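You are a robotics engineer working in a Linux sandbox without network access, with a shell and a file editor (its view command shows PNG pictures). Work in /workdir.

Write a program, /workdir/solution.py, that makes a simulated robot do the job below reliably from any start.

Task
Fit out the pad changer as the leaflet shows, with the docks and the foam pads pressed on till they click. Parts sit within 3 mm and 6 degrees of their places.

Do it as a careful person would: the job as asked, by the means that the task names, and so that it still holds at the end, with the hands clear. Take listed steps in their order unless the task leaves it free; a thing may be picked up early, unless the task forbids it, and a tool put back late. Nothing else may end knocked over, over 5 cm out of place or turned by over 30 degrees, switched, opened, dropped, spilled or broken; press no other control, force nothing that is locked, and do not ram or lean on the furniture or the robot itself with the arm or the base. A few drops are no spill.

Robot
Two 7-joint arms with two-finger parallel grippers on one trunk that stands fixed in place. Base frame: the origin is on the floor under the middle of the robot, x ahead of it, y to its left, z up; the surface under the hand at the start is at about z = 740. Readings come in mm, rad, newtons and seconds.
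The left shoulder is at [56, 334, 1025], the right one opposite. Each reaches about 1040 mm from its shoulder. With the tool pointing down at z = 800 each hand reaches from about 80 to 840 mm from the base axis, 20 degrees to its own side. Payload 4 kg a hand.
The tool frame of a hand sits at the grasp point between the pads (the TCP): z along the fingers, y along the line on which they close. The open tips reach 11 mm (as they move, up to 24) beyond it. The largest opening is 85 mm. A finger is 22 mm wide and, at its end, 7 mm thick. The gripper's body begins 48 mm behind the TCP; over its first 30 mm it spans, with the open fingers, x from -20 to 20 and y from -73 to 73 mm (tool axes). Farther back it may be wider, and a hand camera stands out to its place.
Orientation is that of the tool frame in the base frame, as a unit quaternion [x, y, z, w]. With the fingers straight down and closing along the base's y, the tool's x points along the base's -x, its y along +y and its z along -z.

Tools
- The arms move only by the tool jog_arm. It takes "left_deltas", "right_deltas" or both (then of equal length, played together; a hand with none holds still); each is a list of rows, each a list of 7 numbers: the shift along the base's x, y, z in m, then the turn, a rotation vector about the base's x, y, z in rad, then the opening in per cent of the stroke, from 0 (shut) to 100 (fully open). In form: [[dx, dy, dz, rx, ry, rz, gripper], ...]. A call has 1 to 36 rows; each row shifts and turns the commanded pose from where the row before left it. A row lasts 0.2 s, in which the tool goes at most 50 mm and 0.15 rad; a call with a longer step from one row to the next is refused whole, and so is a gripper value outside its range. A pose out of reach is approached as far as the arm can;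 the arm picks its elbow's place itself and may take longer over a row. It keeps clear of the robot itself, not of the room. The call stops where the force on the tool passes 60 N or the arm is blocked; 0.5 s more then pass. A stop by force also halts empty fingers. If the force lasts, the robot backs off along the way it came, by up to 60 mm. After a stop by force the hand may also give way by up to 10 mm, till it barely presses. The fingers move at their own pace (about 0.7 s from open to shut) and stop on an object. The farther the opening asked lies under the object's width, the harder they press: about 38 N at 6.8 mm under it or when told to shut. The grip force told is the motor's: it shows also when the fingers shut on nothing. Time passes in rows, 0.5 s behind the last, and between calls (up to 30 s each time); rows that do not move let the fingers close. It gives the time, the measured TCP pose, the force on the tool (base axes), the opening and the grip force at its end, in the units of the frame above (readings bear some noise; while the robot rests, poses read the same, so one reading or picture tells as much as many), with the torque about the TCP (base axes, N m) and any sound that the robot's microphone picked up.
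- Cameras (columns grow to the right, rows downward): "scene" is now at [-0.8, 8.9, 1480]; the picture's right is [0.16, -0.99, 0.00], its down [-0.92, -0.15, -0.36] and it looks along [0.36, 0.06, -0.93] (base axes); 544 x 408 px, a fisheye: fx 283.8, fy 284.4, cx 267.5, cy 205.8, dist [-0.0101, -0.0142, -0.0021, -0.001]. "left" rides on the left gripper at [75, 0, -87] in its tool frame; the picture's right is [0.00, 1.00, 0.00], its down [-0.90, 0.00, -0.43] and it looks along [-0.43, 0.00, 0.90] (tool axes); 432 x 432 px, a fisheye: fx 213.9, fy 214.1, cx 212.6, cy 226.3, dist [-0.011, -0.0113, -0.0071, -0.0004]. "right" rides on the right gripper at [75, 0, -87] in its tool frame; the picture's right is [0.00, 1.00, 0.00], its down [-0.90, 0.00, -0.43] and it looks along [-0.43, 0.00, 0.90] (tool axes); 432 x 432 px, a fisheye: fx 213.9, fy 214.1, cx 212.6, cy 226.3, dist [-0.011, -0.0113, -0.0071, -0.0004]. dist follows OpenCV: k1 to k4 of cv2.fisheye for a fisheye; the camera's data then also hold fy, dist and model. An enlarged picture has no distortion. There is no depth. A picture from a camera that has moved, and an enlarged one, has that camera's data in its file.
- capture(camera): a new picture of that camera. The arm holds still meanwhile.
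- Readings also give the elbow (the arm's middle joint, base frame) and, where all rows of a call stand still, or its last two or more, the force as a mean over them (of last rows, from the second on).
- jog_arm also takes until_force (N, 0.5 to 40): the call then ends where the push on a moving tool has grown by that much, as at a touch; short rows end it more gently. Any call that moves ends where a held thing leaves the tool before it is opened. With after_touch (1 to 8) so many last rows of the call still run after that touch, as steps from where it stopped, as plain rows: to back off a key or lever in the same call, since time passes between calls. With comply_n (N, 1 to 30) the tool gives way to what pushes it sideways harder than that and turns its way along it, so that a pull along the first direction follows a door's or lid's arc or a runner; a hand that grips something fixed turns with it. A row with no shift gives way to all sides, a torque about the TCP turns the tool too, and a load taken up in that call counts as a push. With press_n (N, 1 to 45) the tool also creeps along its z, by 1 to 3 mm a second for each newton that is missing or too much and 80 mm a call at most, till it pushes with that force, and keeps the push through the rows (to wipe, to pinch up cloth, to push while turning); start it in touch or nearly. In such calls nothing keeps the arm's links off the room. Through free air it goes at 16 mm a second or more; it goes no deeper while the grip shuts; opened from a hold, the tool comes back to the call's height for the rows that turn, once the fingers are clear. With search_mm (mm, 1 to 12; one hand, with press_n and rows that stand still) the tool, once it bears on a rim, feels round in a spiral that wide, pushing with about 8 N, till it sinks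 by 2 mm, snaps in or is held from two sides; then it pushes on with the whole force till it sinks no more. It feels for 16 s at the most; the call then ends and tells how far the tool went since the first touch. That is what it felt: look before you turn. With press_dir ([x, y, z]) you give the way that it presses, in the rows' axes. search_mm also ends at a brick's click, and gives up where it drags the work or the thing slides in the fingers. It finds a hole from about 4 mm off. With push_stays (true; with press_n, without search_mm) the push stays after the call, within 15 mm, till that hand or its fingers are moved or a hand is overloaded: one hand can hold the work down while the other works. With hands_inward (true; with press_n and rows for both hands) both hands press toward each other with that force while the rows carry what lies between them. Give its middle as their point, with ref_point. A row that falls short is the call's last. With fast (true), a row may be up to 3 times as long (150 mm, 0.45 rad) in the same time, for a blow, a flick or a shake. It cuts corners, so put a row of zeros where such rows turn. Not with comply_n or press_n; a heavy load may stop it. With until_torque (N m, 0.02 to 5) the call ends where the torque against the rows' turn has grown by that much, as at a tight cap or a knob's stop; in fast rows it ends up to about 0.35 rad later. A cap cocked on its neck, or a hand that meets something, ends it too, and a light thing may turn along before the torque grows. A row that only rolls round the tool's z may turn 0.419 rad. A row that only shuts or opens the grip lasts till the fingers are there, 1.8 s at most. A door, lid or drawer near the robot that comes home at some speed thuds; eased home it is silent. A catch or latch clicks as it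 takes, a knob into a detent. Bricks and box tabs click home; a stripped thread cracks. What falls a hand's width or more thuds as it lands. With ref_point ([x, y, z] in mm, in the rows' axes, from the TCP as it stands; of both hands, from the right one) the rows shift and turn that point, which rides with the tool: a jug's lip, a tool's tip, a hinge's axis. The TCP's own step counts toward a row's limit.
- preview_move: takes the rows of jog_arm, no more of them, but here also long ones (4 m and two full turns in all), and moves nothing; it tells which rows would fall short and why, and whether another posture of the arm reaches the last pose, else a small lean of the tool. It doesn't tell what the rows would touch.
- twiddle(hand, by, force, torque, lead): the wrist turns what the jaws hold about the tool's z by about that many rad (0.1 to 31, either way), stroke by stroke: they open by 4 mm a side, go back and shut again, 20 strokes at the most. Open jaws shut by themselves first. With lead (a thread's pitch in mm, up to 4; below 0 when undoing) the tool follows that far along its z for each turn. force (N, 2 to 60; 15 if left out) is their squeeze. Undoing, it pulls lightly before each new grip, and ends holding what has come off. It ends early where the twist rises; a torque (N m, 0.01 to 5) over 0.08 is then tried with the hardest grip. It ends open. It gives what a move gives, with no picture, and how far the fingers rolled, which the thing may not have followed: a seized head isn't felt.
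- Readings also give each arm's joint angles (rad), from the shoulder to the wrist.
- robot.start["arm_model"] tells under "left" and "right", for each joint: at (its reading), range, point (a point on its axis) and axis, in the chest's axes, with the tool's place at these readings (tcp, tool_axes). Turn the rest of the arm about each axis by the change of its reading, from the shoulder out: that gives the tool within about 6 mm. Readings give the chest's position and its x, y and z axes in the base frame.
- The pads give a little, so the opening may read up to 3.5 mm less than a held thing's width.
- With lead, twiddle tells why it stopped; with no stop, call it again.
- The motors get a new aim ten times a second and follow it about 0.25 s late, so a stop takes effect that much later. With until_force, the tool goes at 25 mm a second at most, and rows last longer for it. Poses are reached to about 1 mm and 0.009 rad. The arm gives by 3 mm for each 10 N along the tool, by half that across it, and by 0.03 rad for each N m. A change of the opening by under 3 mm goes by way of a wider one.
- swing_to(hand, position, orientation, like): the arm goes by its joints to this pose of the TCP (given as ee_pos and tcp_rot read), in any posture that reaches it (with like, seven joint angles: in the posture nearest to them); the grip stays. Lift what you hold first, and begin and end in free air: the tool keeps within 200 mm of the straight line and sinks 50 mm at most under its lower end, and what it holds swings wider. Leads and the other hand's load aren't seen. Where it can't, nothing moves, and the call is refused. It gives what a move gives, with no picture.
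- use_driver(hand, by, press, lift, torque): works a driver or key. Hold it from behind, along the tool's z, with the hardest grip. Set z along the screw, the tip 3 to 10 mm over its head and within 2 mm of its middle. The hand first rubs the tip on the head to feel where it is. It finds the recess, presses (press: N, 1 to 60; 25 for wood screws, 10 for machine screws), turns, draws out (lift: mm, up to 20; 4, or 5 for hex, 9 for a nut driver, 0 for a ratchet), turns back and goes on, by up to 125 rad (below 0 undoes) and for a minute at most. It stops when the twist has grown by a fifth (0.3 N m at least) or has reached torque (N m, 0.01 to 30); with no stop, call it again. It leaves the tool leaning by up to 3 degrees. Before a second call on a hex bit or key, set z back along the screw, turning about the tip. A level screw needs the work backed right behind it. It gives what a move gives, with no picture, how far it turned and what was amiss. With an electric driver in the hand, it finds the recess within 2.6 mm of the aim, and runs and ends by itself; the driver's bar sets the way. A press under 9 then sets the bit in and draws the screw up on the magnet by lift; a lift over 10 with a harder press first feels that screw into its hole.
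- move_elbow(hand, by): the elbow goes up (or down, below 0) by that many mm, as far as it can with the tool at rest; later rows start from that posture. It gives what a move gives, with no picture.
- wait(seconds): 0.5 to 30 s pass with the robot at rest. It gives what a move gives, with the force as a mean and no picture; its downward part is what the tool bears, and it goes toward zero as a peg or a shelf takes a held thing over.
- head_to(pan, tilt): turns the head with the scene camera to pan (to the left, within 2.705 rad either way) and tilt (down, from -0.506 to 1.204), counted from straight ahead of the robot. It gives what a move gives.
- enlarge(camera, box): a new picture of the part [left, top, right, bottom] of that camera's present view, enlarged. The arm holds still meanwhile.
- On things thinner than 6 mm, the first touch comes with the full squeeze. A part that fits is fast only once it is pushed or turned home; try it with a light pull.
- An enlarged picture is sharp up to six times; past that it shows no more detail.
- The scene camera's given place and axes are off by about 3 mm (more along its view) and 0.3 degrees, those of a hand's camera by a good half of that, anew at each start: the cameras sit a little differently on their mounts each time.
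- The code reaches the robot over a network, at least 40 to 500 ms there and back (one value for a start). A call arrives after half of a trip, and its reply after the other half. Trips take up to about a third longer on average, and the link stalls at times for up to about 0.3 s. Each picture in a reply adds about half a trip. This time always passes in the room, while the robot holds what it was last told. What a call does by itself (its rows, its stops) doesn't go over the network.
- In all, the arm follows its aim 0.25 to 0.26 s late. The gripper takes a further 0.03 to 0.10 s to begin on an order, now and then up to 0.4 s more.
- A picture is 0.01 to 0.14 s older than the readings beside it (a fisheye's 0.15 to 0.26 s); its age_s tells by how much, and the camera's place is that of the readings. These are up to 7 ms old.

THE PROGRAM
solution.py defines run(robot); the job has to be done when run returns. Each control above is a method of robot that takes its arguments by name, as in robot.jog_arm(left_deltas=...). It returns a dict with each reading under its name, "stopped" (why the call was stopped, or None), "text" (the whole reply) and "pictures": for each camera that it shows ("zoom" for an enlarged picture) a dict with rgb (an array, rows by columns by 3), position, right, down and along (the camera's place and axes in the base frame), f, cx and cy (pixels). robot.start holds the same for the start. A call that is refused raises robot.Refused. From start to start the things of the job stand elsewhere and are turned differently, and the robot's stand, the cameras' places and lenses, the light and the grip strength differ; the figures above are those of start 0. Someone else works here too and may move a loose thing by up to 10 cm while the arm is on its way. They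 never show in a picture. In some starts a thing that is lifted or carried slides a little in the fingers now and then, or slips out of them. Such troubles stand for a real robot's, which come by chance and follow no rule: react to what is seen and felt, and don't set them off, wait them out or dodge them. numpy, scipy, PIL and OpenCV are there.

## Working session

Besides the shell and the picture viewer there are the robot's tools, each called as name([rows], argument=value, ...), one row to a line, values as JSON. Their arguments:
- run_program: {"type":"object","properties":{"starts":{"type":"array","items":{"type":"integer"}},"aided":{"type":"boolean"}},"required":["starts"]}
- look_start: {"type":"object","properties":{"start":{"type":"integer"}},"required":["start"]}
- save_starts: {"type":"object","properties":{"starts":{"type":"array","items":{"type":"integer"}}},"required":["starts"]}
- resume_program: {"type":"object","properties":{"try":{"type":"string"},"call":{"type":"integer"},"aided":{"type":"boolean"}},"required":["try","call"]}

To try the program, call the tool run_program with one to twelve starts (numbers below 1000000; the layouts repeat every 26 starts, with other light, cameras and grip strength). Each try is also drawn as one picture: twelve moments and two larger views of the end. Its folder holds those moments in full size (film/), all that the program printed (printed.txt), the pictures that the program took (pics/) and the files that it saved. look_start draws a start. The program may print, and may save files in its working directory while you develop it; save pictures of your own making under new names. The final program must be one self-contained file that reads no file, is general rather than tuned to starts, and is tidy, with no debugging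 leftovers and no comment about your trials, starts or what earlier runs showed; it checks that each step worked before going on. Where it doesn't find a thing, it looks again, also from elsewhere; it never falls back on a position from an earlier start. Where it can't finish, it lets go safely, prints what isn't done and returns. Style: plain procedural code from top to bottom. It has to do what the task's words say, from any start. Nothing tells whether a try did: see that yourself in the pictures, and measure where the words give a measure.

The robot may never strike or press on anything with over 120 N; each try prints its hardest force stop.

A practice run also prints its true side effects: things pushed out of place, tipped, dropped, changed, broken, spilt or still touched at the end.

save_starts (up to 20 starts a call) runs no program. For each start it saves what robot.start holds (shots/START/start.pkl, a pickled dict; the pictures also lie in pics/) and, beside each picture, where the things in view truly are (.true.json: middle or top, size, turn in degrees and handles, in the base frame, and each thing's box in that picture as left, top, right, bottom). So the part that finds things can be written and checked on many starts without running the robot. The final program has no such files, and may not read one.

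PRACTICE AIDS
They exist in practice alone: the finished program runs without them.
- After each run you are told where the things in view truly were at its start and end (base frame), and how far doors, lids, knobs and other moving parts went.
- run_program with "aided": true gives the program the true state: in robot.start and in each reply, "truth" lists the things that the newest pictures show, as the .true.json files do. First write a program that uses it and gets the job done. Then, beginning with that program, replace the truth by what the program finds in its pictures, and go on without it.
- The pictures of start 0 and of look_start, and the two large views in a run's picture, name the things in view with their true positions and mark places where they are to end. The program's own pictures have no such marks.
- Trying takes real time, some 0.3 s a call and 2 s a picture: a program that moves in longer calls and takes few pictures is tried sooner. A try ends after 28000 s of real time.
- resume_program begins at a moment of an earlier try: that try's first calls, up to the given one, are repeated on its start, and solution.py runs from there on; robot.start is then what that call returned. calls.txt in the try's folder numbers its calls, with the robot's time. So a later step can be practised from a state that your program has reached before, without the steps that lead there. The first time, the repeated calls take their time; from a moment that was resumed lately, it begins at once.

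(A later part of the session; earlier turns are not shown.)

```bash
cd /workdir; cat src/a_model.py src/c_plan.py
```

```text
"""Fit out the pad changer: docks into the base, backing plates into the docks, pads on top.

Every part is a body of revolution, so its pose is a middle and an axis (pointing to its top).
Poses come from fitting the part's outline to the edges in enlarged pictures. Lengths are in mm.
"""
from contextlib import suppress
from functools import lru_cache
from types import SimpleNamespace

import cv2
import numpy as np
from scipy.spatial.distance import cdist
from scipy.spatial.transform import Rotation

cv2.setNumThreads(1)
UP = np.array([0.0, 0.0, 1.0])


# ---------------------------------------------------------------- the kit

def shape(outer, bore, rims, skin, grip, pinch):
    """Describe a part by (radius, height) pairs, with heights counted from its lower end.

    outer, bore: the profile; rims: circles that show as edges, with their weight when not in silhouette;
    skin: circles that have (1) or lack (0) the part's colour, and how far they face up (1) or down (-1);
    grip: the band the fingers may hold; pinch: the heights of two faces to pinch, and how near to the
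    axis the fingertips go for that.
    """
    outer, bore = np.array(outer, float), np.array(bore, float)
    height = outer[-1, 1]
    levels = np.arange(-1, round(height * 5) + 2) / 5
    solid = np.where((levels > 0.1) & (levels < height - 0.1), 1, 0)
    walls = [(a, b) for a, b in zip(outer, outer[1:]) if b[1] - a[1] > 2]

    def circles(rows, spacing):
        """Rows of place, direction (the tangent or, if a slope is given, the normal), value and length."""
        out = []
        for r, z, value, *slope in rows:
            n = max(12, round(2 * np.pi * r / spacing))
            t = (np.arange(n) + 0.5) * 2 * np.pi / n
            radial, ones = np.stack([np.cos(t), np.sin(t), 0 * t], 1), np.ones((n, 1))
            way = radial * np.sqrt(1 - slope[0] ** 2) + UP * slope[0] if slope else np.cross(UP, radial)
            out.append(np.hstack([radial * r + UP * z, way, ones * value, ones * 2 * np.pi * r / n]))
        return np.vstack(out)

    slices = [(np.interp(z, outer[:, 1], outer[:, 0]), z, 0) for z in np.linspace(0, height, round(height / 4) + 1)]
    slices += [(r, z, 0) for r, z in outer] + [(outer[:, 0].max() / 2, grip[1], 0)]
    return dict(height=height, radius=outer[:, 0].max(), walls=walls, grip=np.array(grip) - height / 2, pinch=pinch,
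                outside=np.interp(levels, outer[:, 1], outer[:, 0]) * solid,
                inside=np.interp(levels, bore[:, 1], bore[:, 0]),
                rims=circles(rims, 1.8), skin=circles(skin, 4), hull=circles(slices, 5)[:, :3])


def dock(r, height):
    return shape(outer=[(9.3, 0), (10.2, 0.9), (10.2, 11.9), (r, 12), (r, height)],
                 bore=[(6.5, 0), (6.5, height - 1.5), (8, height)],
                 rims=[(10.2, 0.5, 1), (6.5, 0, 1), (r, 12.4, 1), (r, height, 1), (6.5, height - 1.5, 0.7),
                       (7.8, height, 0.3)],
                 skin=[(8.4, 0, 1, -1), (10.2, 6, 1, 0), (12.3, 11.9, 1, -1), (11, height, 1, 1),
                       *[(r, z, 1, 0) for z in range(16, height - 3, 5)]],
                 grip=(12, height), pinch=(0, height, -6))


def plate(r):
    return shape(outer=[(5, 0), (6, 1), (6, 19.9), (11, 20), (r, 24), (r, 33.3), (r - 2, 34), (4, 34.1), (4, 39),
                        (2.5, 42)],
                 bore=[(-1, 0), (-1, 42)],
                 rims=[(5.5, 0.5, 1), (6.2, 19.7, 1), (r, 24.3, 1), (r, 33.3, 0.6), (r - 2, 34, 1), (5, 34, 1),
                       (3.2, 41.3, 0.6)],
                 skin=[(6, 8, 0, 0), (r / 2 + 5.5, 22, 1, -0.92), (r, 26, 1, 0), (r, 30, 1, 0),
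                       (r / 2 + 2, 34.1, 0, 1), (4, 37, 1, 0), (1.5, 42, 1, 1)],
                 grip=(24, 33), pinch=(21, 34, r - 10))


def pad(r):
    return shape(outer=[(r - 1.4, 0), (r - 1.2, 2), (r, 5), (r, 17), (r - 1.3, 20)], bore=[(5, 0), (5, 20)],
                 rims=[(r - 1.4, 0, 0.5), (5, 0, 1.5), (r - 1.2, 2, 1), (r, 5, 0), (r, 17, 0), (r - 1.3, 20, 0.3),
                       (5, 20, 3)],
                 skin=[(r / 2 + 3, 0, 0, -1), (r, 7, 1, 0), (r, 15, 1, 0), (r / 2 + 3, 20, 1, 1)],
                 grip=(4, 18), pinch=(0, 20, r - 18))


SHAPES = {"short dock": dock(13.8, 30), "tall dock": dock(13.85, 52),
          "large plate": plate(24.9), "small plate": plate(17.85),
          "blue pad": pad(27), "green pad": pad(27), "red pad": pad(20), "purple pad": pad(20)}
# Hue (degrees), its tolerance and the least saturation of the coloured parts.
HUES = {"large plate": (47, 16, 0.45), "small plate": (47, 16, 0.45), "blue pad": (212, 18, 0.5),
        "green pad": (140, 30, 0.3), "red pad": (2, 18, 0.45), "purple pad": (277, 24, 0.3)}

# The kit board, in a frame at the middle of the base's top face: x away from the label, y to the left.
BOARD_X, BOARD_Y, BOARD_Z, TABLE_Z = (-85, 175), 390, -18, -28
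BASE_X, BASE_Y = 40, 135
HOLES = [(8, 99), (8, 33), (8, -33), (8, -99)]
HOLE_RADIUS = 10.6
# Holders on the board: x, y, radius, height.
HOLDERS = [(120, 135, 11.5, 22), (120, 50, 11.5, 22), (120, -40, 11.5, 22), (120, -115, 11.5, 22),
           (115, 335, 15.7, 14), (115, 270, 15.7, 14), (-15, 330, 15.7, 14), (-15, 200, 15.7, 14),
           (120, -250, 2.5, 8), (120, -335, 2.5, 8), (-5, -210, 2.5, 8), (-5, -310, 2.5, 8)]
BOARD_COLOUR = np.array([76, 88, 100])
LEAFLET_Y, LEAFLET_HEIGHT, LEAFLET_LEAN = 212, 302, 0.5

# The leaflet's steps in their order. Each seat: part, hole (from the left), height of the part's
# middle over the base, how deep it goes in, and whether it clicks.
STEPS = [[("short dock", 0, 3, 12, True), ("short dock", 2, 3, 12, True)],
         [("tall dock", 1, 14, 12, True), ("tall dock", 3, 14, 12, True)],
         [("large plate", 0, 19, 20, False), ("large plate", 2, 19, 20, False)],
         [("small plate", 1, 41, 20, False), ("small plate", 3, 41, 20, False)],
         [("blue pad", 0, 42, 8, True), ("green pad", 2, 42, 8, True)],
         [("purple pad", 1, 64, 8, True), ("red pad", 3, 64, 8, True)]]


def unit(v):
    return v / (np.linalg.norm(v, axis=-1, keepdims=True) + 1e-12)


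def turned(rotvec):
    return Rotation.from_rotvec(rotvec).as_matrix()


def angle(a, b):
    return np.degrees(np.arccos(np.clip(a @ b, -1, 1)))


def frame_about(axis, toward):
    """Columns x, y, z with z along the axis and x as near to `toward` as it can be."""
    x = unit(toward - (toward @ axis) * axis + [1e-7, 2e-7, 3e-7])
    x = unit(x - (x @ axis) * axis)
    return np.stack([x, np.cross(axis, x), axis], 1)


def surface(kind, middle, axis):
    """Points all over a part."""
    form = SHAPES[kind]
    return middle + (form["hull"] - UP * form["height"] / 2) @ frame_about(axis, np.ones(3)).T


@lru_cache(maxsize=4000)
def seen_from(kind, layer, elevation, distance):
    """The rows of a part's edges (or skin) that show from an eye in the part's own x-z plane."""
    form = SHAPES[kind]
    eye = np.array([np.cos(elevation), 0, np.sin(elevation)]) * distance
    rows = [form[layer]]
    for (r0, z0), (r1, z1) in form["walls"] if layer == "rims" else []:
        cos = (r0 + (r1 - r0) * (eye[2] - z0) / (z1 - z0)) / (eye[0] + 1e-6)
        if abs(cos) < 0.97:
            length = np.hypot(r1 - r0, z1 - z0)
            n = round(length / 1.8)
            share = (np.arange(n)[:, None] + 0.5) / n
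            for sin in (np.sqrt(1 - cos ** 2), -np.sqrt(1 - cos ** 2)):
                run = np.array([(r1 - r0) * cos, (r1 - r0) * sin, z1 - z0])
                rows.append(np.hstack([[r0 * cos, r0 * sin, z0] + share * run,
                                       np.tile([*run / length, 1, length / n], (n, 1))]))
    rows = np.vstack(rows)
    ahead = np.array([-2.8, -1.6, -0.8, 0.8, 1.6, 2.8, 4.5, 7, 10, 13, 16, 20, 24, 28, 33, 38, 44])
    rays = unit(eye - rows[:, :3])
    probes = rows[:, None, :3] + ahead[:, None] * rays[:, None]
    level = np.clip(np.round(probes[..., 2] * 5).astype(int) + 1, 0, len(form["outside"]) - 1)
    radius = np.hypot(probes[..., 0], probes[..., 1])
    solid = (radius < form["outside"][level] - 0.1) & (radius > form["inside"][level] + 0.1)
    if layer == "rims":
        rows[:, 6] = np.maximum(rows[:, 6], ~solid[:, ahead < 0].any(1))
        return rows[~solid[:, ahead > 0].any(1) & (rows[:, 6] > 0)]
    rows[:, 7] *= (rows[:, 3:6] * rays).sum(1)
    return rows[~solid[:, ahead > 0].any(1) & (rows[:, 7] > 0)]


def outline(kind, middle, axis, eye, layer="rims"):
    """The points of a part's edges (or skin) seen from an eye: places, directions, values, sizes."""
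    foot = middle - axis * SHAPES[kind]["height"] / 2
    frame = frame_about(axis, eye - foot)
    x, _, z = (eye - foot) @ frame
    rows = seen_from(kind, layer, round(np.arctan2(z, x) * 30) / 30, 1.2 ** round(np.log(np.hypot(x, z)) / np.log(1.2)))
    return foot + rows[:, :3] @ frame.T, rows[:, 3:6] @ frame.T, rows[:, 6], rows[:, 7]


def line(a, b, spacing):
    a, b = np.array(a, float), np.array(b, float)
    n = round(np.linalg.norm(b - a) / spacing)
    return [[*(a + (b - a) * (i + 0.5) / n), *unit(b - a)] for i in range(n)]


def board_outline():
    """The edges of the base and the board that show from above: places and directions."""
    rows = []
    for (x0, x1), y, z, spacing in (((-BASE_X, BASE_X), BASE_Y, 0, 5), (BOARD_X, BOARD_Y, BOARD_Z, 10)):
        corners = [[x0, -y, z], [x1, -y, z], [x1, y, z], [x0, y, z], [x0, -y, z]]
        for a, b in zip(corners, corners[1:]):
            rows += line(a, b, spacing)
    circles = [(x, y, 0, HOLE_RADIUS) for x, y in HOLES]
    circles += [(x, y, BOARD_Z + height, r - wall) for x, y, r, height in HOLDERS if r > 5 for wall in (0, 5)]
    for x, y, z, r in circles:
        for t in np.arange(24) * np.pi / 12:
            rows.append([x + r * np.cos(t), y + r * np.sin(t), z, -np.sin(t), np.cos(t), 0])
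    return np.array(rows)[:, :3], np.array(rows)[:, 3:]


def leaflet_outline():
    """The leaflet's border and panel lines, from the middle of its lower edge."""
    up, left = np.array([np.sin(LEAFLET_LEAN), 0, np.cos(LEAFLET_LEAN)]), np.array([0, 1.0, 0])
    rows = []
    for v in (0, 96, 184, 272, LEAFLET_HEIGHT):
        rows += line(v * up - LEAFLET_Y * left, v * up + LEAFLET_Y * left, 8)
    for u in (-LEAFLET_Y, -67.5, 67.5, LEAFLET_Y):
        rows += line(u * left, u * left + 272 * up, 8)
    return np.array(rows)[:, :3], np.array(rows)[:, 3:]


# ---------------------------------------------------------------- the hand and the room around it
# A pose of a hand is [x, y, z, yaw, lean along x, lean along y]; straight lines between poses keep the wrist's winding.
# A hold gives a part's middle and axis in the tool's frame, its span between the fingers and the gap to take it with.

SIDE = {"left": 1, "right": -1}
SHOULDER = {hand: np.array([58, 332 * side, 1025]) for hand, side in SIDE.items()}
UPPER_ARM, FOREARM, WRIST = 420.8, 314.3, 309.5
FINGERS_DOWN = np.diag([-1.0, 1.0, -1.0])
RISE = np.array([0, 0, 1.0, 0, 0, 0])
STROKE, LOOK_HEIGHT, TALLEST_PART = 85, 75, 62
MAP_CORNER, MAP_SIZE = np.array([-420, -760]), (900, 1520)
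# Room kept round the hand, sideways and below, and the cost of a pose that lacks it.
MARGINS = [(1, 1, np.inf), (3, 2, 5), (6, 3, 2), (11, 3, 0.7)]


def rotation_of(pose):
    return turned([pose[5], -pose[4], 0]) @ turned(UP * pose[3]) @ FINGERS_DOWN


def pose_of(tcp, rotation, near_yaw):
    lean = unit(rotation[:2, 2]) * np.arccos(np.clip(-rotation[2, 2], -1, 1))
    flat = turned([-lean[1], lean[0], 0]) @ rotation @ FINGERS_DOWN
    yaw = near_yaw + (np.arctan2(flat[1, 0], flat[0, 0]) - near_yaw + np.pi) % (2 * np.pi) - np.pi
    return np.array([*tcp, yaw, *lean])


def is_near(a, b, distance, turn):
    return np.linalg.norm(a[:3] - b[:3]) < distance and np.linalg.norm(a[3:] - b[3:]) < turn


def fingertip(gap):
    """How far the fingers reach beyond the TCP at an opening."""
    return 11 + 57.15 * (np.sqrt(1 - (gap / 114.3 - 0.0997) ** 2) - 0.765)


def hand_boxes(gap):
    """The fingers, the gripper's body, the wrist and the cameras, as boxes in the tool's frame."""
    half, tip = gap / 2, fingertip(gap)
    finger = np.array([[[-11, half, tip - 38], [11, half + 7, tip]],
                       [[-8, half + 7, tip - 38], [8, half + 15, tip - 9]],
                       [[-20, half, tip - 58], [20, half + 33, tip - 33]]])
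    return np.vstack([finger, finger[:, ::-1] * [1, -1, 1],
                      [[[-20, -73, -100], [20, 73, -45]], [[-46, -46, -340], [46, 46, -78]],
                       [[40, -22, -125], [100, 22, -68]], [[0, -50, -200], [85, 50, -140]]]])


@lru_cache(maxsize=100)
def hand_points(gap):
    points = []
    for box in hand_boxes(gap):
        spacing = 4 if box[:, 2].max() > 0 else 9 if box[:, 2].max() > -70 else 16
        counts = np.ceil(abs(box[1] - box[0]) / spacing).astype(int) + 1
        cells = np.indices(counts).reshape(3, -1).T / (counts - 1)
        points.append(box[0] + (box[1] - box[0]) * cells[((cells == 0) | (cells == 1)).any(1)])
    return np.vstack(points)


def strain(hand, tcp, rotations):
    """What it costs the arm to take each pose (infinite if out of reach), and the yaw that its wrist would have."""
    side, fingers = SIDE[hand], rotations[:, :, 2]
    arm = tcp - WRIST * fingers - SHOULDER[hand]
    length = np.linalg.norm(arm, axis=1)
    along, outward = unit(arm), np.array([0, 0.3 * side, 1])
    cos = np.clip((UPPER_ARM ** 2 - FOREARM ** 2 + length ** 2) / (2 * UPPER_ARM * length), -1, 1)[:, None]
    elbow = UPPER_ARM * (cos * along + np.sqrt(1 - cos ** 2) * unit(outward - (along @ outward)[:, None] * along))
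    forearm = unit(arm - elbow)
    bend = np.arccos(np.clip((forearm * fingers).sum(1), -1, 1))
    hinge = unit(np.cross(forearm, fingers))
    twist = np.arccos(np.clip((hinge * unit(np.cross(outward, along))).sum(1), -1, 1))
    roll = side * np.arctan2(-(hinge * rotations[:, :, 0]).sum(1), (hinge * rotations[:, :, 1]).sum(1)) % (2 * np.pi)
    tilt = np.arccos(np.clip(-fingers[:, 2], -1, 1))
    cost = ((tilt / 0.55) ** 2 + (np.maximum(length - 630, 0) / 40) ** 2 + (np.maximum(330 - length, 0) / 40) ** 2
            + (np.maximum(bend - 1.7, 0) / 0.15) ** 2 + (np.maximum(0.5 - bend, 0) / 0.15) ** 2
            + (twist / 1.3) ** 4 + ((roll - np.pi) / 2.4) ** 6 + 0.1 * roll)
    beyond = (length > 712) | (length < 250) | (bend > 2) | (abs(roll - np.pi) > 2.9) | (tilt > 1.3)
    return np.where(beyond, np.inf, cost), np.arctan2(-hinge[:, 0], hinge[:, 1]) + side * roll


def on_board(job, local):
    return job.board[:3] + np.array(local, float) @ turned(UP * job.board[3]).T


def map_cells(job, points):
    """The map's cells under points, and the points' heights over the table."""
    local = (points - job.board[:3]) @ turned(UP * job.board[3])
    cells = np.clip(np.round(local[..., :2] - MAP_CORNER).astype(int), 0, np.array(MAP_SIZE) - 1)
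    return (cells[..., 0], cells[..., 1]), local[..., 2] - TABLE_Z


def map_fixtures(job):
    """Map the heights over the table of what parts rest on (ground), cannot be in (solid), and of all fixtures."""
    x, y = np.indices(MAP_SIZE) + MAP_CORNER[:, None, None]
    ground = np.where((x >= BOARD_X[0]) & (x <= BOARD_X[1]) & (abs(y) <= BOARD_Y), BOARD_Z - TABLE_Z, 0)
    ground[(abs(x) <= BASE_X) & (abs(y) <= BASE_Y)] = -TABLE_Z
    solid = ground
    if job.leaflet is not None:
        foot, heading = (job.leaflet[:3] - job.board[:3]) @ turned(UP * job.board[3]), job.leaflet[3] - job.board[3]
        behind = (x - foot[0]) * np.cos(heading) + (y - foot[1]) * np.sin(heading)
        beside = (y - foot[1]) * np.cos(heading) - (x - foot[0]) * np.sin(heading)
        solid = np.maximum(solid, np.clip((behind + 2) / np.tan(LEAFLET_LEAN), 0, 255) * (abs(beside) <= LEAFLET_Y + 3))
    cleats = (abs(x) <= BASE_X + 10) & (abs(y) <= BASE_Y + 10)
    fixtures = np.maximum(solid, cleats * (BOARD_Z - TABLE_Z + 8))
    for hx, hy, r, height in HOLDERS:
        fixtures[(x - hx) ** 2 + (y - hy) ** 2 <= r ** 2] = BOARD_Z - TABLE_Z + height
    # Beyond the board's ends the bench holds a tray and file holders, which the hand passes high above.
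    fixtures[(abs(y) > BOARD_Y + 195) | (y < -BOARD_Y - 102) & (x > -20) & (x < 200)] = 255
    job.ground, job.solid, job.fixtures = (heights.astype(np.uint8) for heights in (ground, solid, fixtures))


def map_room(job, without=None):
    """Map the fixtures and all parts but one, grown by each margin."""
    heights = job.fixtures.copy()
    for part in job.loose + [seat for seat in job.seats if seat["filled"]]:
        if part is not without:
            (u, v), z = map_cells(job, surface(part["kind"], part["middle"], part["axis"]))
            layers = np.zeros_like(heights)
            for level in np.arange(z.max() - 0.5, max(z.min(), 0), -2)[::-1]:
                corners = cv2.convexHull(np.stack([v, u], 1)[z >= level].astype(np.int32))
                cv2.fillConvexPoly(layers, corners, int(min(level + 2, z.max() + 0.5)))
            heights = np.maximum(heights, layers)
    job.room = [cv2.dilate(heights, cv2.getStructuringElement(cv2.MORPH_ELLIPSE, (2 * side + 1,) * 2))
                for side, _, _ in MARGINS]


def crowding(job, points):
    """What it costs to have each set of points so near to other things (infinite if they would touch)."""
    cells, z = map_cells(job, points)
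    cost = np.zeros(len(points))
    for heights, (_, below, price) in zip(job.room[::-1], MARGINS[::-1]):
        cost[(z < heights[cells] + float(below)).any(1)] = price
    return cost


def route(job, start, goal, points):
    """The corners of a way that keeps the given points of the tool well over everything."""
    poses = np.linspace(start, goal, 2 + int(np.linalg.norm((goal - start) * [1, 1, 0, 120, 150, 150]) / 12))
    cells, z = map_cells(job, np.array([[*pose[:2], 0] + points @ rotation_of(pose).T for pose in poses]))
    unseen = TALLEST_PART - 10 if np.linalg.norm((goal - start)[:2]) > 40 else 0  # A part may have been moved.
    level = (np.maximum(job.room[-1][cells], unseen) - z).max() + 18
    return [pose + RISE * max(level - pose[2], 0) for pose in (start, goal)] + [goal]


def over_hole(job, place, holes=HOLES, reach=24):
    return min(np.linalg.norm((place - on_board(job, [*hole, 0]))[:2]) for hole in holes) < reach


def resting(job, kind, slack):
    """Equations for a part that lies on the ground, unless it is in a hole or on top of what is fitted there."""
    def prior(middle, axis):
        cells, z = map_cells(job, surface(kind, middle, axis))
        sunk = (job.ground[cells] - z).max()
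        if over_hole(job, middle, reach=50 if sunk < -8 else 24):
            return []
        return [(RISE / slack, np.clip(sunk, -6, 6) / slack)]
    return prior


def buried(job, kind, middle, axis):
    """The share of a part that a pose would put inside the table, the board, the base or the leaflet."""
    cells, z = map_cells(job, surface(kind, middle, axis))
    return np.mean(job.solid[cells] > z + (16 if over_hole(job, middle) else 5))


def pinched(tcp, rotation):
    """Equations for a part that is centred and squared by the fingers."""
    across = rotation[:, 1]
    return lambda middle, axis: [(np.array([*across * 2, 0, 0, 0]), 2 * across @ (tcp - middle)),
                                 (np.array([0, 0, 0, *np.cross(axis, across) * 80]), -80 * across @ axis)]


# ---------------------------------------------------------------- choosing grasps

def new_hold(kind, middle, axis, span, spare, price):
    return SimpleNamespace(kind=kind, middle=middle, axis=axis, span=span, gap=span + spare, price=price)


def side_holds(kind, spare):
    """The ways to hold a part across its width, each with the cost of a slight grip or of a poor view."""
    (low, high), span = SHAPES[kind]["grip"], 2 * SHAPES[kind]["radius"]
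    band, tip = np.arange(low + 0.5, high), fingertip(span)
    offsets = [0] + [(high - low) / 2 - inset for inset in (1, 4, 10) if (high - low) / 2 - inset > 3]
    found = []
    for slant in np.radians(np.arange(-168, 181, 12)):
        axis = np.array([np.sin(slant), 0, -np.cos(slant)])
        for spot in (low + high) / 2 + np.array(offsets) * (1 if abs(slant) < 1.7 else -1):
            for depth in (5, 8, 13):
                middle = UP * (tip - depth) - axis * spot
                x, _, z = (middle + band[:, None] * axis).T
                gripped = ((abs(x) < 10) & (z < tip - 1.5)).sum()
                price = (0.25 * max(min(len(band), 18) - gripped, 0) + 0.12 * (13 - depth) + 0.3 * (12 - spare)
                         + 1.5 * ("pad" in kind and 0.3 < slant < 1))
                if gripped >= 7:
                    found.append(new_hold(kind, middle, axis, span, spare, price))
    return found


def end_holds(kind):
    """The ways to pinch a part along its axis, which only serve to move it out of a tight spot."""
    low, high, inset = SHAPES[kind]["pinch"]
    middle = np.array([0, (SHAPES[kind]["height"] - low - high) / 2, fingertip(high - low) + inset])
    return [new_hold(kind, middle * [1, end, 1], np.array([0, end, 0]), high - low, 12, 4) for end in (1, -1)]


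def load_points(hold):
    return np.vstack([hand_points(hold.span), surface(hold.kind, hold.middle, hold.axis)])


def stances(job, hand, hold, place, rolls=24):
    """The poses in which a hand has its part at a place (middle and axis), as (cost, pose), the cheapest first."""
    toward = UP if abs(place["axis"][2]) < 0.99 else on_board(job, [1, 0, 0]) - job.board[:3]
    spins = turned(np.outer(np.arange(rolls) * 2 * np.pi / rolls, UP))
    in_hand = frame_about(hold.axis, np.cross([0, 1, 0], hold.axis) + UP / 99)
    rotations = frame_about(place["axis"], toward) @ spins @ in_hand.T
    tcps = place["middle"] - rotations @ hold.middle
    cost, yaws = strain(hand, tcps, rotations)
    cost += (rotations[:, 2, 1] / 0.25) ** 2
    open_ones = np.nonzero(cost < 25)[0]
    shut = hand_points(hold.span)
    points = np.vstack([hand_points(hold.gap), shut[shut[:, 2] > 5]])
    cost = cost[open_ones] + crowding(job, tcps[open_ones, None] + points @ rotations[open_ones].transpose(0, 2, 1))
    return [(cost[i], pose_of(tcps[k], rotations[k], yaws[k]))
            for i, k in zip(np.argsort(cost), open_ones[np.argsort(cost)]) if cost[i] < np.inf]


def plans(job, part, goals, holds):
    """The ways to pick a part up and bring it to one of the goals, the cheapest first."""
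    found = []
    for hand in SIDE:
        here = job.pose[hand]
        near = np.linalg.norm(here[:3] - part["middle"]) < 200
        for hold in holds:
            picks = [(cost + hold.price + (min(4 * abs(pick - here)[3:].sum(), 2) if near else 2)
                      + 4 * sum(is_near(pick, other, 12, 0.35) for other in job.failed), pick)
                     for cost, pick in stances(job, hand, hold, part)[:6]]
            for goal in goals if picks else []:
                found += [dict(cost=cost + more + goal.get("price", 0) + 0.25 * abs(end[3] - pick[3]),
                               hand=hand, hold=hold, pick=pick, end=end, goal=goal)
                          for more, end in stances(job, hand, hold, goal)[:4] for cost, pick in picks]
    return sorted(found, key=lambda plan: plan["cost"])


def set_downs(job, kind):
    """Poses in which a part can be left on a free patch of the table, in front of the board."""
    patches = [on_board(job, [x, y, TABLE_Z]) for x in (-150, -185) for y in range(-240, 241, 30)]
    ring = np.array([[r * np.cos(t), r * np.sin(t), 4] for r in range(0, 121, 15) for t in np.arange(0, 6.28, 0.2)])

    def drawback(patch):
        cells, _ = map_cells(job, patch + ring)
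        taken = np.linalg.norm(ring[job.room[-1][cells] > 12], axis=1)
        return abs(patch[1]) - 6 * taken.min(initial=110)

    patch = min(patches, key=drawback)
    tilts = (1.05, np.pi / 2, 2.7) if "plate" in kind else (np.pi / 2,)
    axes = [turned(UP * heading) @ [np.sin(t), 0, np.cos(t)] for t in tilts for heading in np.arange(8) * np.pi / 4]
    return [dict(kind=kind, middle=patch - UP * surface(kind, np.zeros(3), axis)[:, 2].min(), axis=axis)
            for axis in [UP] + axes + [-UP]]


def priced(job, goals, seat):
    """Places to leave a part at, in the order of what it costs to go on from there to its seat."""
    for goal in goals:
        goal["price"] = 30 + 10 * angle(goal["axis"], UP) / 90
    for hand in SIDE:
        for hold in side_holds(seat["kind"], 12):
            for more, _ in stances(job, hand, hold, seat)[:1]:
                for goal in goals:
                    for cost, _ in stances(job, hand, hold, goal)[:1]:
                        goal["price"] = min(goal["price"], cost + more + hold.price + 4)
    return sorted(goals, key=lambda goal: goal["price"])
```

```bash
cd /workdir; cat src/b_vision.py; cat src/z_dev.py
```

```text
# ---------------------------------------------------------------- pictures

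def make_view(picture, fix, gain):
    """Prepare an enlarged picture, allowing for the camera's error (shift and turn, in its axes) and cast."""
    tone = cv2.GaussianBlur(16 * np.sqrt(picture["rgb"].astype(np.float32) + 6), (0, 0), 0.8)
    view = dict(rgb=(picture["rgb"] * gain).astype(np.float32), tone=tone, fingers=None,
                f=picture["f"], centre=np.array([picture["cx"], picture["cy"]]),
                told_eye=np.array(picture["position"], float),
                told_axes=np.stack([picture[k] for k in ("right", "down", "along")], 1),
                dx=cv2.Scharr(tone, -1, 1, 0) / 32, dy=cv2.Scharr(tone, -1, 0, 1) / 32)
    view["busy"] = cv2.dilate(np.sqrt((view["dx"] ** 2 + view["dy"] ** 2).sum(-1)), np.ones((3, 3)))
    return correct(view, fix)


def correct(view, fix):
    view["fix"] = fix
    view["eye"] = view["told_eye"] + view["told_axes"] @ fix[:3]
    view["axes"] = view["told_axes"] @ turned(fix[3:])
    return view


def project(view, points):
    q = (points - view["eye"]) @ view["axes"]
    return q[..., :2] / np.maximum(q[..., 2:], 1) * view["f"] + view["centre"]


def sample(image, pixels):
    pixels = pixels.astype(np.float32)
    return cv2.remap(image, pixels[..., 0], pixels[..., 1], cv2.INTER_LINEAR, borderMode=cv2.BORDER_REPLICATE)


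def in_sight(view, points):
    """Which points lie inside the picture and are not hidden by the hand's own fingers."""
    pixels = project(view, points)
    seen = ((pixels > 2) & (pixels < np.array(view["rgb"].shape[1::-1]) - 3)).all(-1)
    if view["fingers"]:
        tcp, rotation, boxes = view["fingers"]
        start = (view["eye"] - tcp) @ rotation
        ray = (points - view["eye"]) @ rotation + 1e-9
        cuts = (boxes[:, :, None] - start) / ray
        enter, leave = cuts.min(1).max(-1), cuts.max(1).min(-1)
        seen &= ~((enter < leave) & (enter < 1) & (leave > 0)).any(0)
    return seen


def colour_match(view, pixels, kind):
    """How well each pixel has the part's colour, from 0 to 1."""
    hue, saturation, value = np.moveaxis(cv2.cvtColor(sample(view["rgb"], pixels), cv2.COLOR_RGB2HSV), -1, 0)
    if kind == "short dock":
        return np.clip((88 - value) / 25, 0, 1) * np.clip((25 - saturation * value) / 8, 0, 1)
    if kind == "tall dock":
        darkest = 25 if view["fingers"] else 65  # White looks grey in the hand's shadow.
        return np.clip((value / darkest - 1) / 0.6, 0, 1) * np.clip((0.21 - saturation) / 0.07, 0, 1)
    middle, spread, least = HUES[kind]
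    off = abs((hue - middle + 180) % 360 - 180)
    return np.clip((spread - off) / 5, 0, 1) * np.clip((saturation - least) / 0.1, 0, 1) * np.clip(value / 15 - 1, 0, 1)


def match_edges(view, points, directions, sigma):
    """Seek an edge across each point, about sigma away at most.

    Gives the direction of the search, the distance to the edge, how well it fits, and the share of
    the point's length that the picture shows.
    """
    rays = points - view["eye"]
    across = np.cross(directions, unit(rays))
    shown = np.linalg.norm(across, axis=1) * in_sight(view, points)
    across = unit(across)
    pixels = project(view, points)
    tangent = unit(project(view, points + 0.1 * directions) - pixels)
    normal = tangent[:, ::-1] * [-1, 1]
    scale = ((project(view, points + across) - pixels) * normal).sum(1) + 1e-9
    width = max(sigma * np.median(abs(scale)), 1.0)
    steps = np.arange(-int(2 * width) - 4, int(2 * width) + 5)
    grid = pixels[:, None] + steps[:, None] * normal[:, None]
    dx, dy = sample(view["dx"], grid), sample(view["dy"], grid)
    nx, ny = normal.astype(np.float32).T[:, :, None, None]
    strength = np.sqrt(((dx * nx + dy * ny) ** 2).sum(-1))
    slant = np.sqrt(((dy * nx - dx * ny) ** 2).sum(-1))
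    nearby = cv2.dilate(strength, np.ones((1, 7), np.uint8))
    fit = strength ** 2 / (strength ** 2 + 1.2 + 6 * slant ** 2) * np.minimum(1, 2 * strength / (nearby + 1e-6))
    before, here, after = strength[:, :-2], strength[:, 1:-1], strength[:, 2:]
    peak = (here >= before) & (here > after)
    offset = steps[1:-1] + np.where(peak, (after - before) / (4 * here - 2 * before - 2 * after + 1e-6), 0)
    fit = fit[:, 1:-1] * peak * np.exp(-0.5 * (offset / width) ** 2)
    best = np.arange(len(points)), fit.argmax(1)
    return across, offset[best] / scale, fit[best], shown


def pixel_weight(view, place):
    """The weight of one edge point: the inverse square of its expected error."""
    return 1 / (0.3 ** 2 + (np.linalg.norm(place - view["eye"]) / view["f"]) ** 2)


def score_part(kind, middle, axis, view):
    """How well a pose explains a picture, from 0 to 1: by edges of every direction, colour and a plain skin."""
    points, directions, weights, lengths = outline(kind, middle, axis, view["eye"])
    across, _, fit, shown = match_edges(view, points, directions, 0.5)
    weights = weights * lengths
    ways = (across @ view["axes"][:, :2] @ [np.cos(np.arange(6) * np.pi / 6), np.sin(np.arange(6) * np.pi / 6)]) ** 4
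    shares = (fit * shown * weights) @ ways / np.maximum((shown * weights) @ ways, 0.5 * weights @ ways)
    edges = np.sqrt(shares.mean() * shares.min())
    skin, _, coloured, areas = outline(kind, middle, axis, view["eye"], "skin")
    areas = areas * in_sight(view, skin)
    if areas @ coloured == 0:
        return 0.0
    pixels = project(view, skin)
    wrong = abs(colour_match(view, pixels[None], kind)[0] - coloured)
    colour = (min(1, 1.15 - np.average(wrong, weights=areas))
              * min(1, 1.5 - 1.5 * np.average(wrong, weights=areas * coloured)))
    scale = view["f"] / np.linalg.norm(middle - view["eye"])
    inner = (areas * coloured > 0) & (cdist(pixels, project(view, points)).min(1) > 1.2 * scale + 3)
    clutter = np.clip(sample(view["busy"], pixels[None])[0, inner] / 12 - 1.4, 0, 3).sum() / (inner.sum() + 3)
    return edges * colour * np.clip(1.1 - 1.5 * clutter, 0.2, 1)


def fit_part(kind, middle, axis, view, prior=None, sigmas=(2.8, 2, 1.4, 1, 0.7, 0.5)):
    """Move a pose onto the edges in a view. prior(middle, axis) gives extra (row, value) equations."""
    for sigma in sigmas:
        points, directions, weights, _ = outline(kind, middle, axis, view["eye"])
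        across, miss, fit, shown = match_edges(view, points, directions, sigma)
        slope = np.hstack([across, np.cross(points - middle, across)])
        weights = weights * fit * shown * pixel_weight(view, middle) * 0.2
        matrix, vector = np.diag([0.02] * 3 + [30.0] * 3) + slope.T * weights @ slope, slope.T @ (weights * miss)
        for row, value in prior(middle, axis) if prior else []:
            matrix += np.outer(row, row)
            vector += row * value
        step = np.linalg.solve(matrix, vector)
        middle, axis = middle + step[:3], turned(step[3:]) @ axis
    return dict(kind=kind, middle=middle, axis=axis, view=view, prior=prior, ray=unit(middle - view["eye"]),
                score=score_part(kind, middle, axis, view))


def flatten(view, place, frame, half, step):
    """Redraw a picture on a plane through a place; gives its points, their pixels and the run of its edges."""
    u, v = (np.arange(-round(h / step), round(h / step) + 1) * step for h in half)
    grid = place + u[:, None, None] * frame[:, 0] + v[None, :, None] * frame[:, 1]
    pixels = project(view, grid)
    blur = 0.35 * step * view["f"] / np.linalg.norm(place - view["eye"])
    tone = sample(cv2.GaussianBlur(view["tone"], (0, 0), blur), pixels)
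    du, dv = cv2.Scharr(tone, -1, 0, 1) / 32, cv2.Scharr(tone, -1, 1, 0) / 32
    energy = (du ** 2 + dv ** 2).sum(-1)
    runs = np.stack([(dv ** 2 - du ** 2).sum(-1), -2 * (du * dv).sum(-1)], -1)
    runs /= (0.7 * energy + 0.3 * cv2.dilate(energy, np.ones((3, 3))) + 5)[..., None]
    runs *= ((pixels > 0) & (pixels < view["rgb"].shape[1::-1])).all(-1)[..., None]
    return grid, pixels, cv2.GaussianBlur(runs, (0, 0), 0.7)


def on_plane(view, place, frame, points):
    """Where points appear on that plane."""
    eye, rays = (view["eye"] - place) @ frame, (points - view["eye"]) @ frame
    return eye[:2] - rays[:, :2] * eye[2] / rays[:, 2:]


def stamp(template, spots, values, step):
    """Add values to a template whose middle is the plane's origin."""
    cells = np.round(spots / step).astype(int) + np.array(template.shape[:2]) // 2
    inside = ((cells >= 0) & (cells < template.shape[:2])).all(1)
    np.add.at(template, tuple(cells[inside].T), values[inside])


def stamp_edges(template, view, place, frame, points, directions, weights, step):
    spots = on_plane(view, place, frame, points)
    run = on_plane(view, place, frame, points + directions) - spots
    weights = weights * np.linalg.norm(run, axis=1)
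    double = 2 * np.arctan2(run[:, 1], run[:, 0])
    values = np.stack([np.cos(double), np.sin(double)], 1) * weights[:, None] / (weights.sum() + 1e-9)
    stamp(template[..., :2], spots, values, step)


def sphere(count, level):
    """Directions spread evenly all round, from straight up to straight down, and some more that are level."""
    z = np.append(np.linspace(1, -1, count), np.zeros(level))
    t = np.append(np.arange(count) * np.pi * (3 - np.sqrt(5)), np.arange(level) * 2 * np.pi / level)
    return np.stack([np.sqrt(1 - z ** 2) * np.cos(t), np.sqrt(1 - z ** 2) * np.sin(t), z], 1)


def around(u, v, reach):
    return slice(max(u - reach, 0), u + reach + 1), slice(max(v - reach, 0), v + reach + 1)


def guesses(kind, view, place, half, axes, normal=None, spots=1, step=1.4):
    """Slide the part's outline over a picture, for each axis; gives the best poses at the best spots."""
    frame = frame_about(unit(view["eye"] - place) if normal is None else normal, np.array([1.0, 0, 0]))
    slant = abs(unit(view["eye"] - place) @ frame[:, 2])
    rim = round(np.hypot(SHAPES[kind]["radius"], SHAPES[kind]["height"] / 2) / slant / step) + 2
    grid, pixels, runs = flatten(view, place, frame, np.array(half) + rim * step, step)
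    colour = colour_match(view, pixels, kind).astype(np.float32)
    area = cv2.blur(colour, (rim, rim))[rim:-rim, rim:-rim] > 0.12
    if not area.any():
        return []
    (u0, u1), (v0, v1) = ((k.min(), k.max() + 1) for k in np.nonzero(area))
    field = np.dstack([runs, colour - 0.5])[u0:u1 + 2 * rim, v0:v1 + 2 * rim]
    grid = grid[u0 + rim:u1 + rim, v0 + rim:v1 + rim]
    maps = []
    for axis in axes:
        template = np.zeros((2 * rim + 1, 2 * rim + 1, 3), np.float32)
        points, directions, weights, lengths = outline(kind, place, axis, view["eye"])
        stamp_edges(template, view, place, frame, points, directions, weights * lengths * in_sight(view, points), step)
        points, _, coloured, areas = outline(kind, place, axis, view["eye"], "skin")
        values = 0.8 * (coloured - 0.5) * areas / areas.sum()
        stamp(template[..., 2], on_plane(view, place, frame, points), values, step)
        maps.append(cv2.matchTemplate(field, template, cv2.TM_CCORR))
    maps = np.array(maps)
    best, found = maps.max(0), []
    for _ in range(spots):
        u, v = np.unravel_index(best.argmax(), best.shape)
        if found and best[u, v] < 0.35:
            break
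        near = around(u, v, round(10 / step))
        local = maps[:, near[0], near[1]].reshape(len(axes), -1)
        peaks, poses = local.max(1), []
        for _ in range(6):
            k = peaks.argmax()
            poses.append((grid[near].reshape(-1, 3)[local[k].argmax()], axes[k]))
            peaks[axes @ axes[k] > 0.93] = -1
        found.append(poses)
        best[around(u, v, round(18 / step))] = -1
    return found


def best_fit(kind, poses, view, prior):
    return max((fit_part(kind, middle, axis, view, prior) for middle, axis in poses), key=lambda part: part["score"])


def polish(part):
    """Fit again from poses that look alike, as long as that improves the fit."""
    for _ in range(3):
        middle, axis, ray = part["middle"], part["axis"], part["ray"]
        level, across, _ = frame_about(axis, ray).T
        poses = [(middle + axis * shift, axis * end) for shift in (-12, -6, 0, 6, 12) for end in (1, -1)]
        poses += [(middle, turned(0.22 * way) @ axis) for way in (level, -level, across, -across)]
        poses += [(middle + ray * shift, axis) for shift in (-8, 8)]
        poses += [(middle, 2 * (axis @ ray) * ray - axis), (middle, UP)]
        other = best_fit(part["kind"], poses, part["view"], part["prior"])
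        if other["score"] < part["score"] + 0.015:
            break
        part = other
    return part


def spot_fixture(model, view, place, half):
    """The rough pose (origin, heading) of the board or the leaflet, up to `half` away from a place."""
    step, frame = 3.0, np.eye(3)
    (points, directions), weights = model, np.ones(len(model[0]))
    turns = [turned(UP * heading) for heading in np.radians(np.arange(-20, 20.1, 1))]
    rim = np.ceil(np.max([abs(on_plane(view, place, frame, place + points @ t.T)).max(0) for t in turns], 0) / step)
    grid, _, runs = flatten(view, place, frame, half + rim * step, step)
    found = []
    for turn in turns:
        template = np.zeros((*(2 * rim.astype(int) + 1), 2), np.float32)
        stamp_edges(template, view, place, frame, place + points @ turn.T, directions @ turn.T, weights, step)
        _, score, _, (v, u) = cv2.minMaxLoc(cv2.matchTemplate(runs, template, cv2.TM_CCORR))
        found.append((score, grid[u + int(rim[0]), v + int(rim[1])], np.arctan2(turn[1, 0], turn[0, 0])))
    return np.append(*max(found, key=lambda entry: entry[0])[1:])


def fit_fixture(model, stand, slack, views, camera_slack=(1e-3, 1e-6), sigmas=(5, 4, 3, 2, 1.5, 1, 0.7, 0.5, 0.4, 0.4)):
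    """Fit a fixture's stand (origin and heading) and one camera's error to its views, each within its slack.

    Gives the stand, the camera's error and the share of the edges that were found.
    """
    places, runs = model
    slack = np.concatenate([slack, np.repeat(camera_slack, 3)])
    expected = values = np.concatenate([stand, views[0]["fix"]])
    for sigma in sigmas:
        matrix, vector = np.diag(1 / slack ** 2), (expected - values) / slack ** 2
        turn, hits, total = turned(UP * values[3]), 0, 1e-9
        points = values[:3] + places @ turn.T
        for view in views:
            correct(view, values[4:])
            across, miss, fit, shown = match_edges(view, points, runs @ turn.T, sigma)
            slope = np.hstack([across, np.cross(points - values[:3], across)[:, 2:], -across @ view["told_axes"],
                               -np.cross(points - view["eye"], across) @ view["told_axes"]])
            weights = fit * shown * pixel_weight(view, values[:3]) * 0.3
            matrix += slope.T * weights @ slope
            vector += slope.T @ (weights * miss)
            hits, total = hits + (fit * shown).sum(), total + shown.sum()
        values = values + np.linalg.solve(matrix, vector)
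    for view in views:
        correct(view, values[4:])
    return values[:4], values[4:], hits / total


def colour_gain(views, stand):
    """The factors for red, green and blue that give the board its proper colour."""
    x, y = np.meshgrid([-60, 60, 80, 150], np.arange(-360, 361, 10))
    points = stand[:3] + np.stack([x.ravel(), y.ravel(), np.full(x.size, BOARD_Z)], 1) @ turned(UP * stand[3]).T
    colours = [sample(view["rgb"], project(view, points)[None])[0, in_sight(view, points)] for view in views]
    return BOARD_COLOUR / np.maximum(np.median(np.vstack(colours), 0), 1)


# ---- practice-only logging
import time as _time, traceback as _tb, pickle as _pickle, os as _os
np.set_printoptions(precision=2, suppress=True, linewidth=250)
_L = open('log.txt', 'w', buffering=1)
_C = open('cmd.txt', 'w', buffering=1)
_S = dict(job=None, n=0, calls=0, truth={}, pics=0)
def log(*a):
    t = _S['job'].now.get('time', 0) if _S['job'] else 0
    print('%4d %6.1f' % (_S['calls'], t), *a, file=_L)
def _p(part):
    if not part: return str(part)
    s = '%s %s t%d' % (part['kind'], part['middle'].round(1), angle(part['axis'], UP))
    if 'score' in part: s += ' s%.2f' % part['score']
    T = [t for t in _S['truth'].values() if t['name'].replace('spot ', '').replace('backing ', '') == part['kind']]
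    if T:
        t = min(T, key=lambda t: np.linalg.norm(part['middle'] - t['centre']))
        s += ' err %s T%d' % ((part['middle'] - t['centre']).round(1), t['tilt'])
    return s
def _wrap(name, after=None, before=None):
    f = globals()[name]
    def g(*a, **k):
        if before: log(name, '>', before(*a, **k))
        t0 = _time.process_time()
        r = f(*a, **k)
        if after: log(name, '< (%.1fs)' % (_time.process_time() - t0), after(r, *a, **k))
        return r
    globals()[name] = g
_call = call
def call(job, control, **k):
    _S['job'] = job
    r = _call(job, control, **k)
    _S['calls'] += 1
    if r.get('truth') and r.get('pictures'):
        T = r['truth']['things'] if isinstance(r['truth'], dict) and 'things' in r['truth'] else r['truth']
        if isinstance(T, dict): T = [t for v in T.values() for t in (v['things'] if isinstance(v, dict) else v)]
        _S['truth'] = {i: t for i, t in enumerate(T) if 'centre' in t and 'tilt' in t}
    if control in ('jog_arm', 'swing_to'):
        h = k.get('hand') or ('left' if 'left_deltas' in k else 'right')
        if control == 'swing_to': _S['cmd' + h] = np.array(k['position'], float)
        elif r['stopped']: _S['cmd' + h] = None
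        elif _S.get('cmd' + h) is not None: _S['cmd' + h] = _S['cmd' + h] + np.array(k[h + '_deltas'])[:, :3].sum(0) * 1000
        if _S.get('cmd' + h) is not None: print(h, len(k.get(h + '_deltas', [])), *job.pose[h].round(2), *(job.pose[h][:3] - _S['cmd' + h]).round(2), file=_C)
        heard = [l for l in r['text'].split('\n') if 'heard' in l or 'short' in l or 'felt' in l or 'search' in l]
        log('   ', control[:3], h[0], len(k.get(h + '_deltas', [])), {a: b for a, b in k.items() if a in ('until_force', 'press_n')} or '', job.pose[h].round(2),
            'F', np.round(r[h + '_wrist_force']), 'gap', r[h + '_finger_gap'], (r['stopped'] or '').replace('the force on the tool changed by as much as was asked; the commanded pose now', '..'), *[x[:200] for x in heard])
    return r
def _save(part, tag):
    if not part: return ''
    view = part['view']; _S['n'] += 1
    im = np.clip(view['rgb'][..., ::-1], 0, 255).astype(np.uint8).copy()
    for u, v in project(view, outline(part['kind'], part['middle'], part['axis'], view['eye'])[0]):
        cv2.circle(im, (int(round(u)), int(round(v))), 1, (255, 0, 255), -1)
    cv2.imwrite('fit_%03d_%s.jpg' % (_S['n'], tag), im)
    return '#%d' % _S['n']
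def _dump(job, tag):
    strip = lambda p: {k: v for k, v in p.items() if k not in ('view', 'prior')}
    d = {k: v for k, v in vars(job).items() if k in ('board', 'leaflet', 'fix', 'gain', 'pose', 'failed', 'doubts', 'leads', 'mount', 'grip')}
    d.update(loose=[strip(p) for p in job.loose], seats=[strip(p) for p in job.seats], calls=_S['calls'])
    _pickle.dump(d, open('job_%s.pkl' % tag, 'wb'))
    return ''
def _plan(plan, job, part, seat):
    _dump(job, '%04d' % _S['calls'])
    if not plan: return 'NONE'
    return '%s c%.1f slant %d pick %s end %s %s' % (plan['hand'], plan['cost'], np.degrees(np.arctan2(plan['hold'].axis[0], -plan['hold'].axis[2])) if abs(plan['hold'].axis[1]) < .5 else 999, plan['pick'], plan['end'],
        '' if plan['goal'] is seat else 'STAGE %s %s' % (plan['goal']['middle'].round(), plan['goal']['axis']))
_seen = set()
def _survey(r, job):
    new = [p for p in job.loose if tuple(p['middle']) not in _seen]
    _seen.update(tuple(p['middle']) for p in new)
    return 'filled %d loose %d' % (sum(s['filled'] for s in job.seats), len(job.loose)) + ''.join('\n          + ' + _p(p) for p in new)
_wrap('fit_fixture', lambda r, *a, **k: '%s fix %s %s share %.2f' % (r[0], r[1][:3], r[1][3:] * 1000, r[2]))
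_wrap('set_up', lambda r, job: (r, job.gain, job.leaflet))
_wrap('survey', _survey)
_wrap('hunt', lambda r, job, kind: _survey(r, job), lambda job, kind: kind)
_wrap('pick_out', lambda r, kind, *a, **k: _p(r) + ' ' + _save(r, 'look'))
_measure_hold = measure_hold
def measure_hold(job, hand, hold):
    m0, a0 = hold.middle, hold.axis
    _measure_hold(job, hand, hold)
    m, a = held_pose(job, hand, hold); _views[_S['calls']]['hold'] = (hold.kind, (m0, a0))
    _pickle.dump(_views, open('views.pkl', 'wb'))
    log('measure_hold < ()', 'UNSEEN' if hold.middle is m0 else 'moved %s by %.1f deg  %s' % (hold.middle - m0, angle(a0, hold.axis), _p(dict(kind=hold.kind, middle=m, axis=a))))
_wrap('recheck', lambda r, job, seat: (r, seat['filled']), lambda job, seat: seat['kind'])
_wrap('look_closely', lambda r, *a: r)
_wrap('choose', _plan)
_can_follow = can_follow
def can_follow(*a):
    r = _can_follow(*a); _S['calls'] += 1
    if not r: log('cannot follow')
    return r
_snap, _views, _pick_out = snap, {}, pick_out
def snap(job, camera, place, size):
    v = _snap(job, camera, place, size); v['call'] = _S['calls']
    _views[_S['calls']] = dict(camera=camera, fix=job.fix[camera], gain=job.gain[camera], fingers=v['fingers'], place=place, truth=list(_S['truth'].values()))
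    _pickle.dump(_views, open('views.pkl', 'wb'))
    return v
def pick_out(kind, view, place, half, axes=AXES, expected=(), prior=None):
    _views[view['call']]['pick'] = (kind, place, half, axes, list(expected), prior and prior.__qualname__.split('.')[0])
    _pickle.dump(_views, open('views.pkl', 'wb'))
    return _pick_out(kind, view, place, half, axes, expected, prior)
_wrap('work_on', None, lambda job, part, seat: '======== %s -> hole %d try %.1f' % (_p(part), seat['hole'], seat['tries']))
_wrap('grasp', lambda r, *a: r)
_wrap('bring', lambda r, *a, **k: r)
_wrap('push_home', lambda r, job, hand, hold, seat, reach: (r, 'off', held_pose(job, hand, hold)[0] - seat['middle'], 'click', job.clicked))
_wrap('is_seated', lambda r, *a: r)
_wrap('set_down', None, lambda *a, **k: '')
_fit_part = fit_part
def fit_part(kind, middle, axis, view, prior=None, *a, **k):
    r = _fit_part(kind, middle, axis, view, prior, *a, **k)
    if prior and prior.__name__ == 'on_axis': log('seat', _p(r), r['middle'] - middle, _save(r, 'seat'))
    return r
_run = run
def run(robot):
    try:
        _run(robot)
    except Exception:
        log(_tb.format_exc()); print(_tb.format_exc()[-600:])
    log('END cpu %.0f' % _time.process_time())
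```

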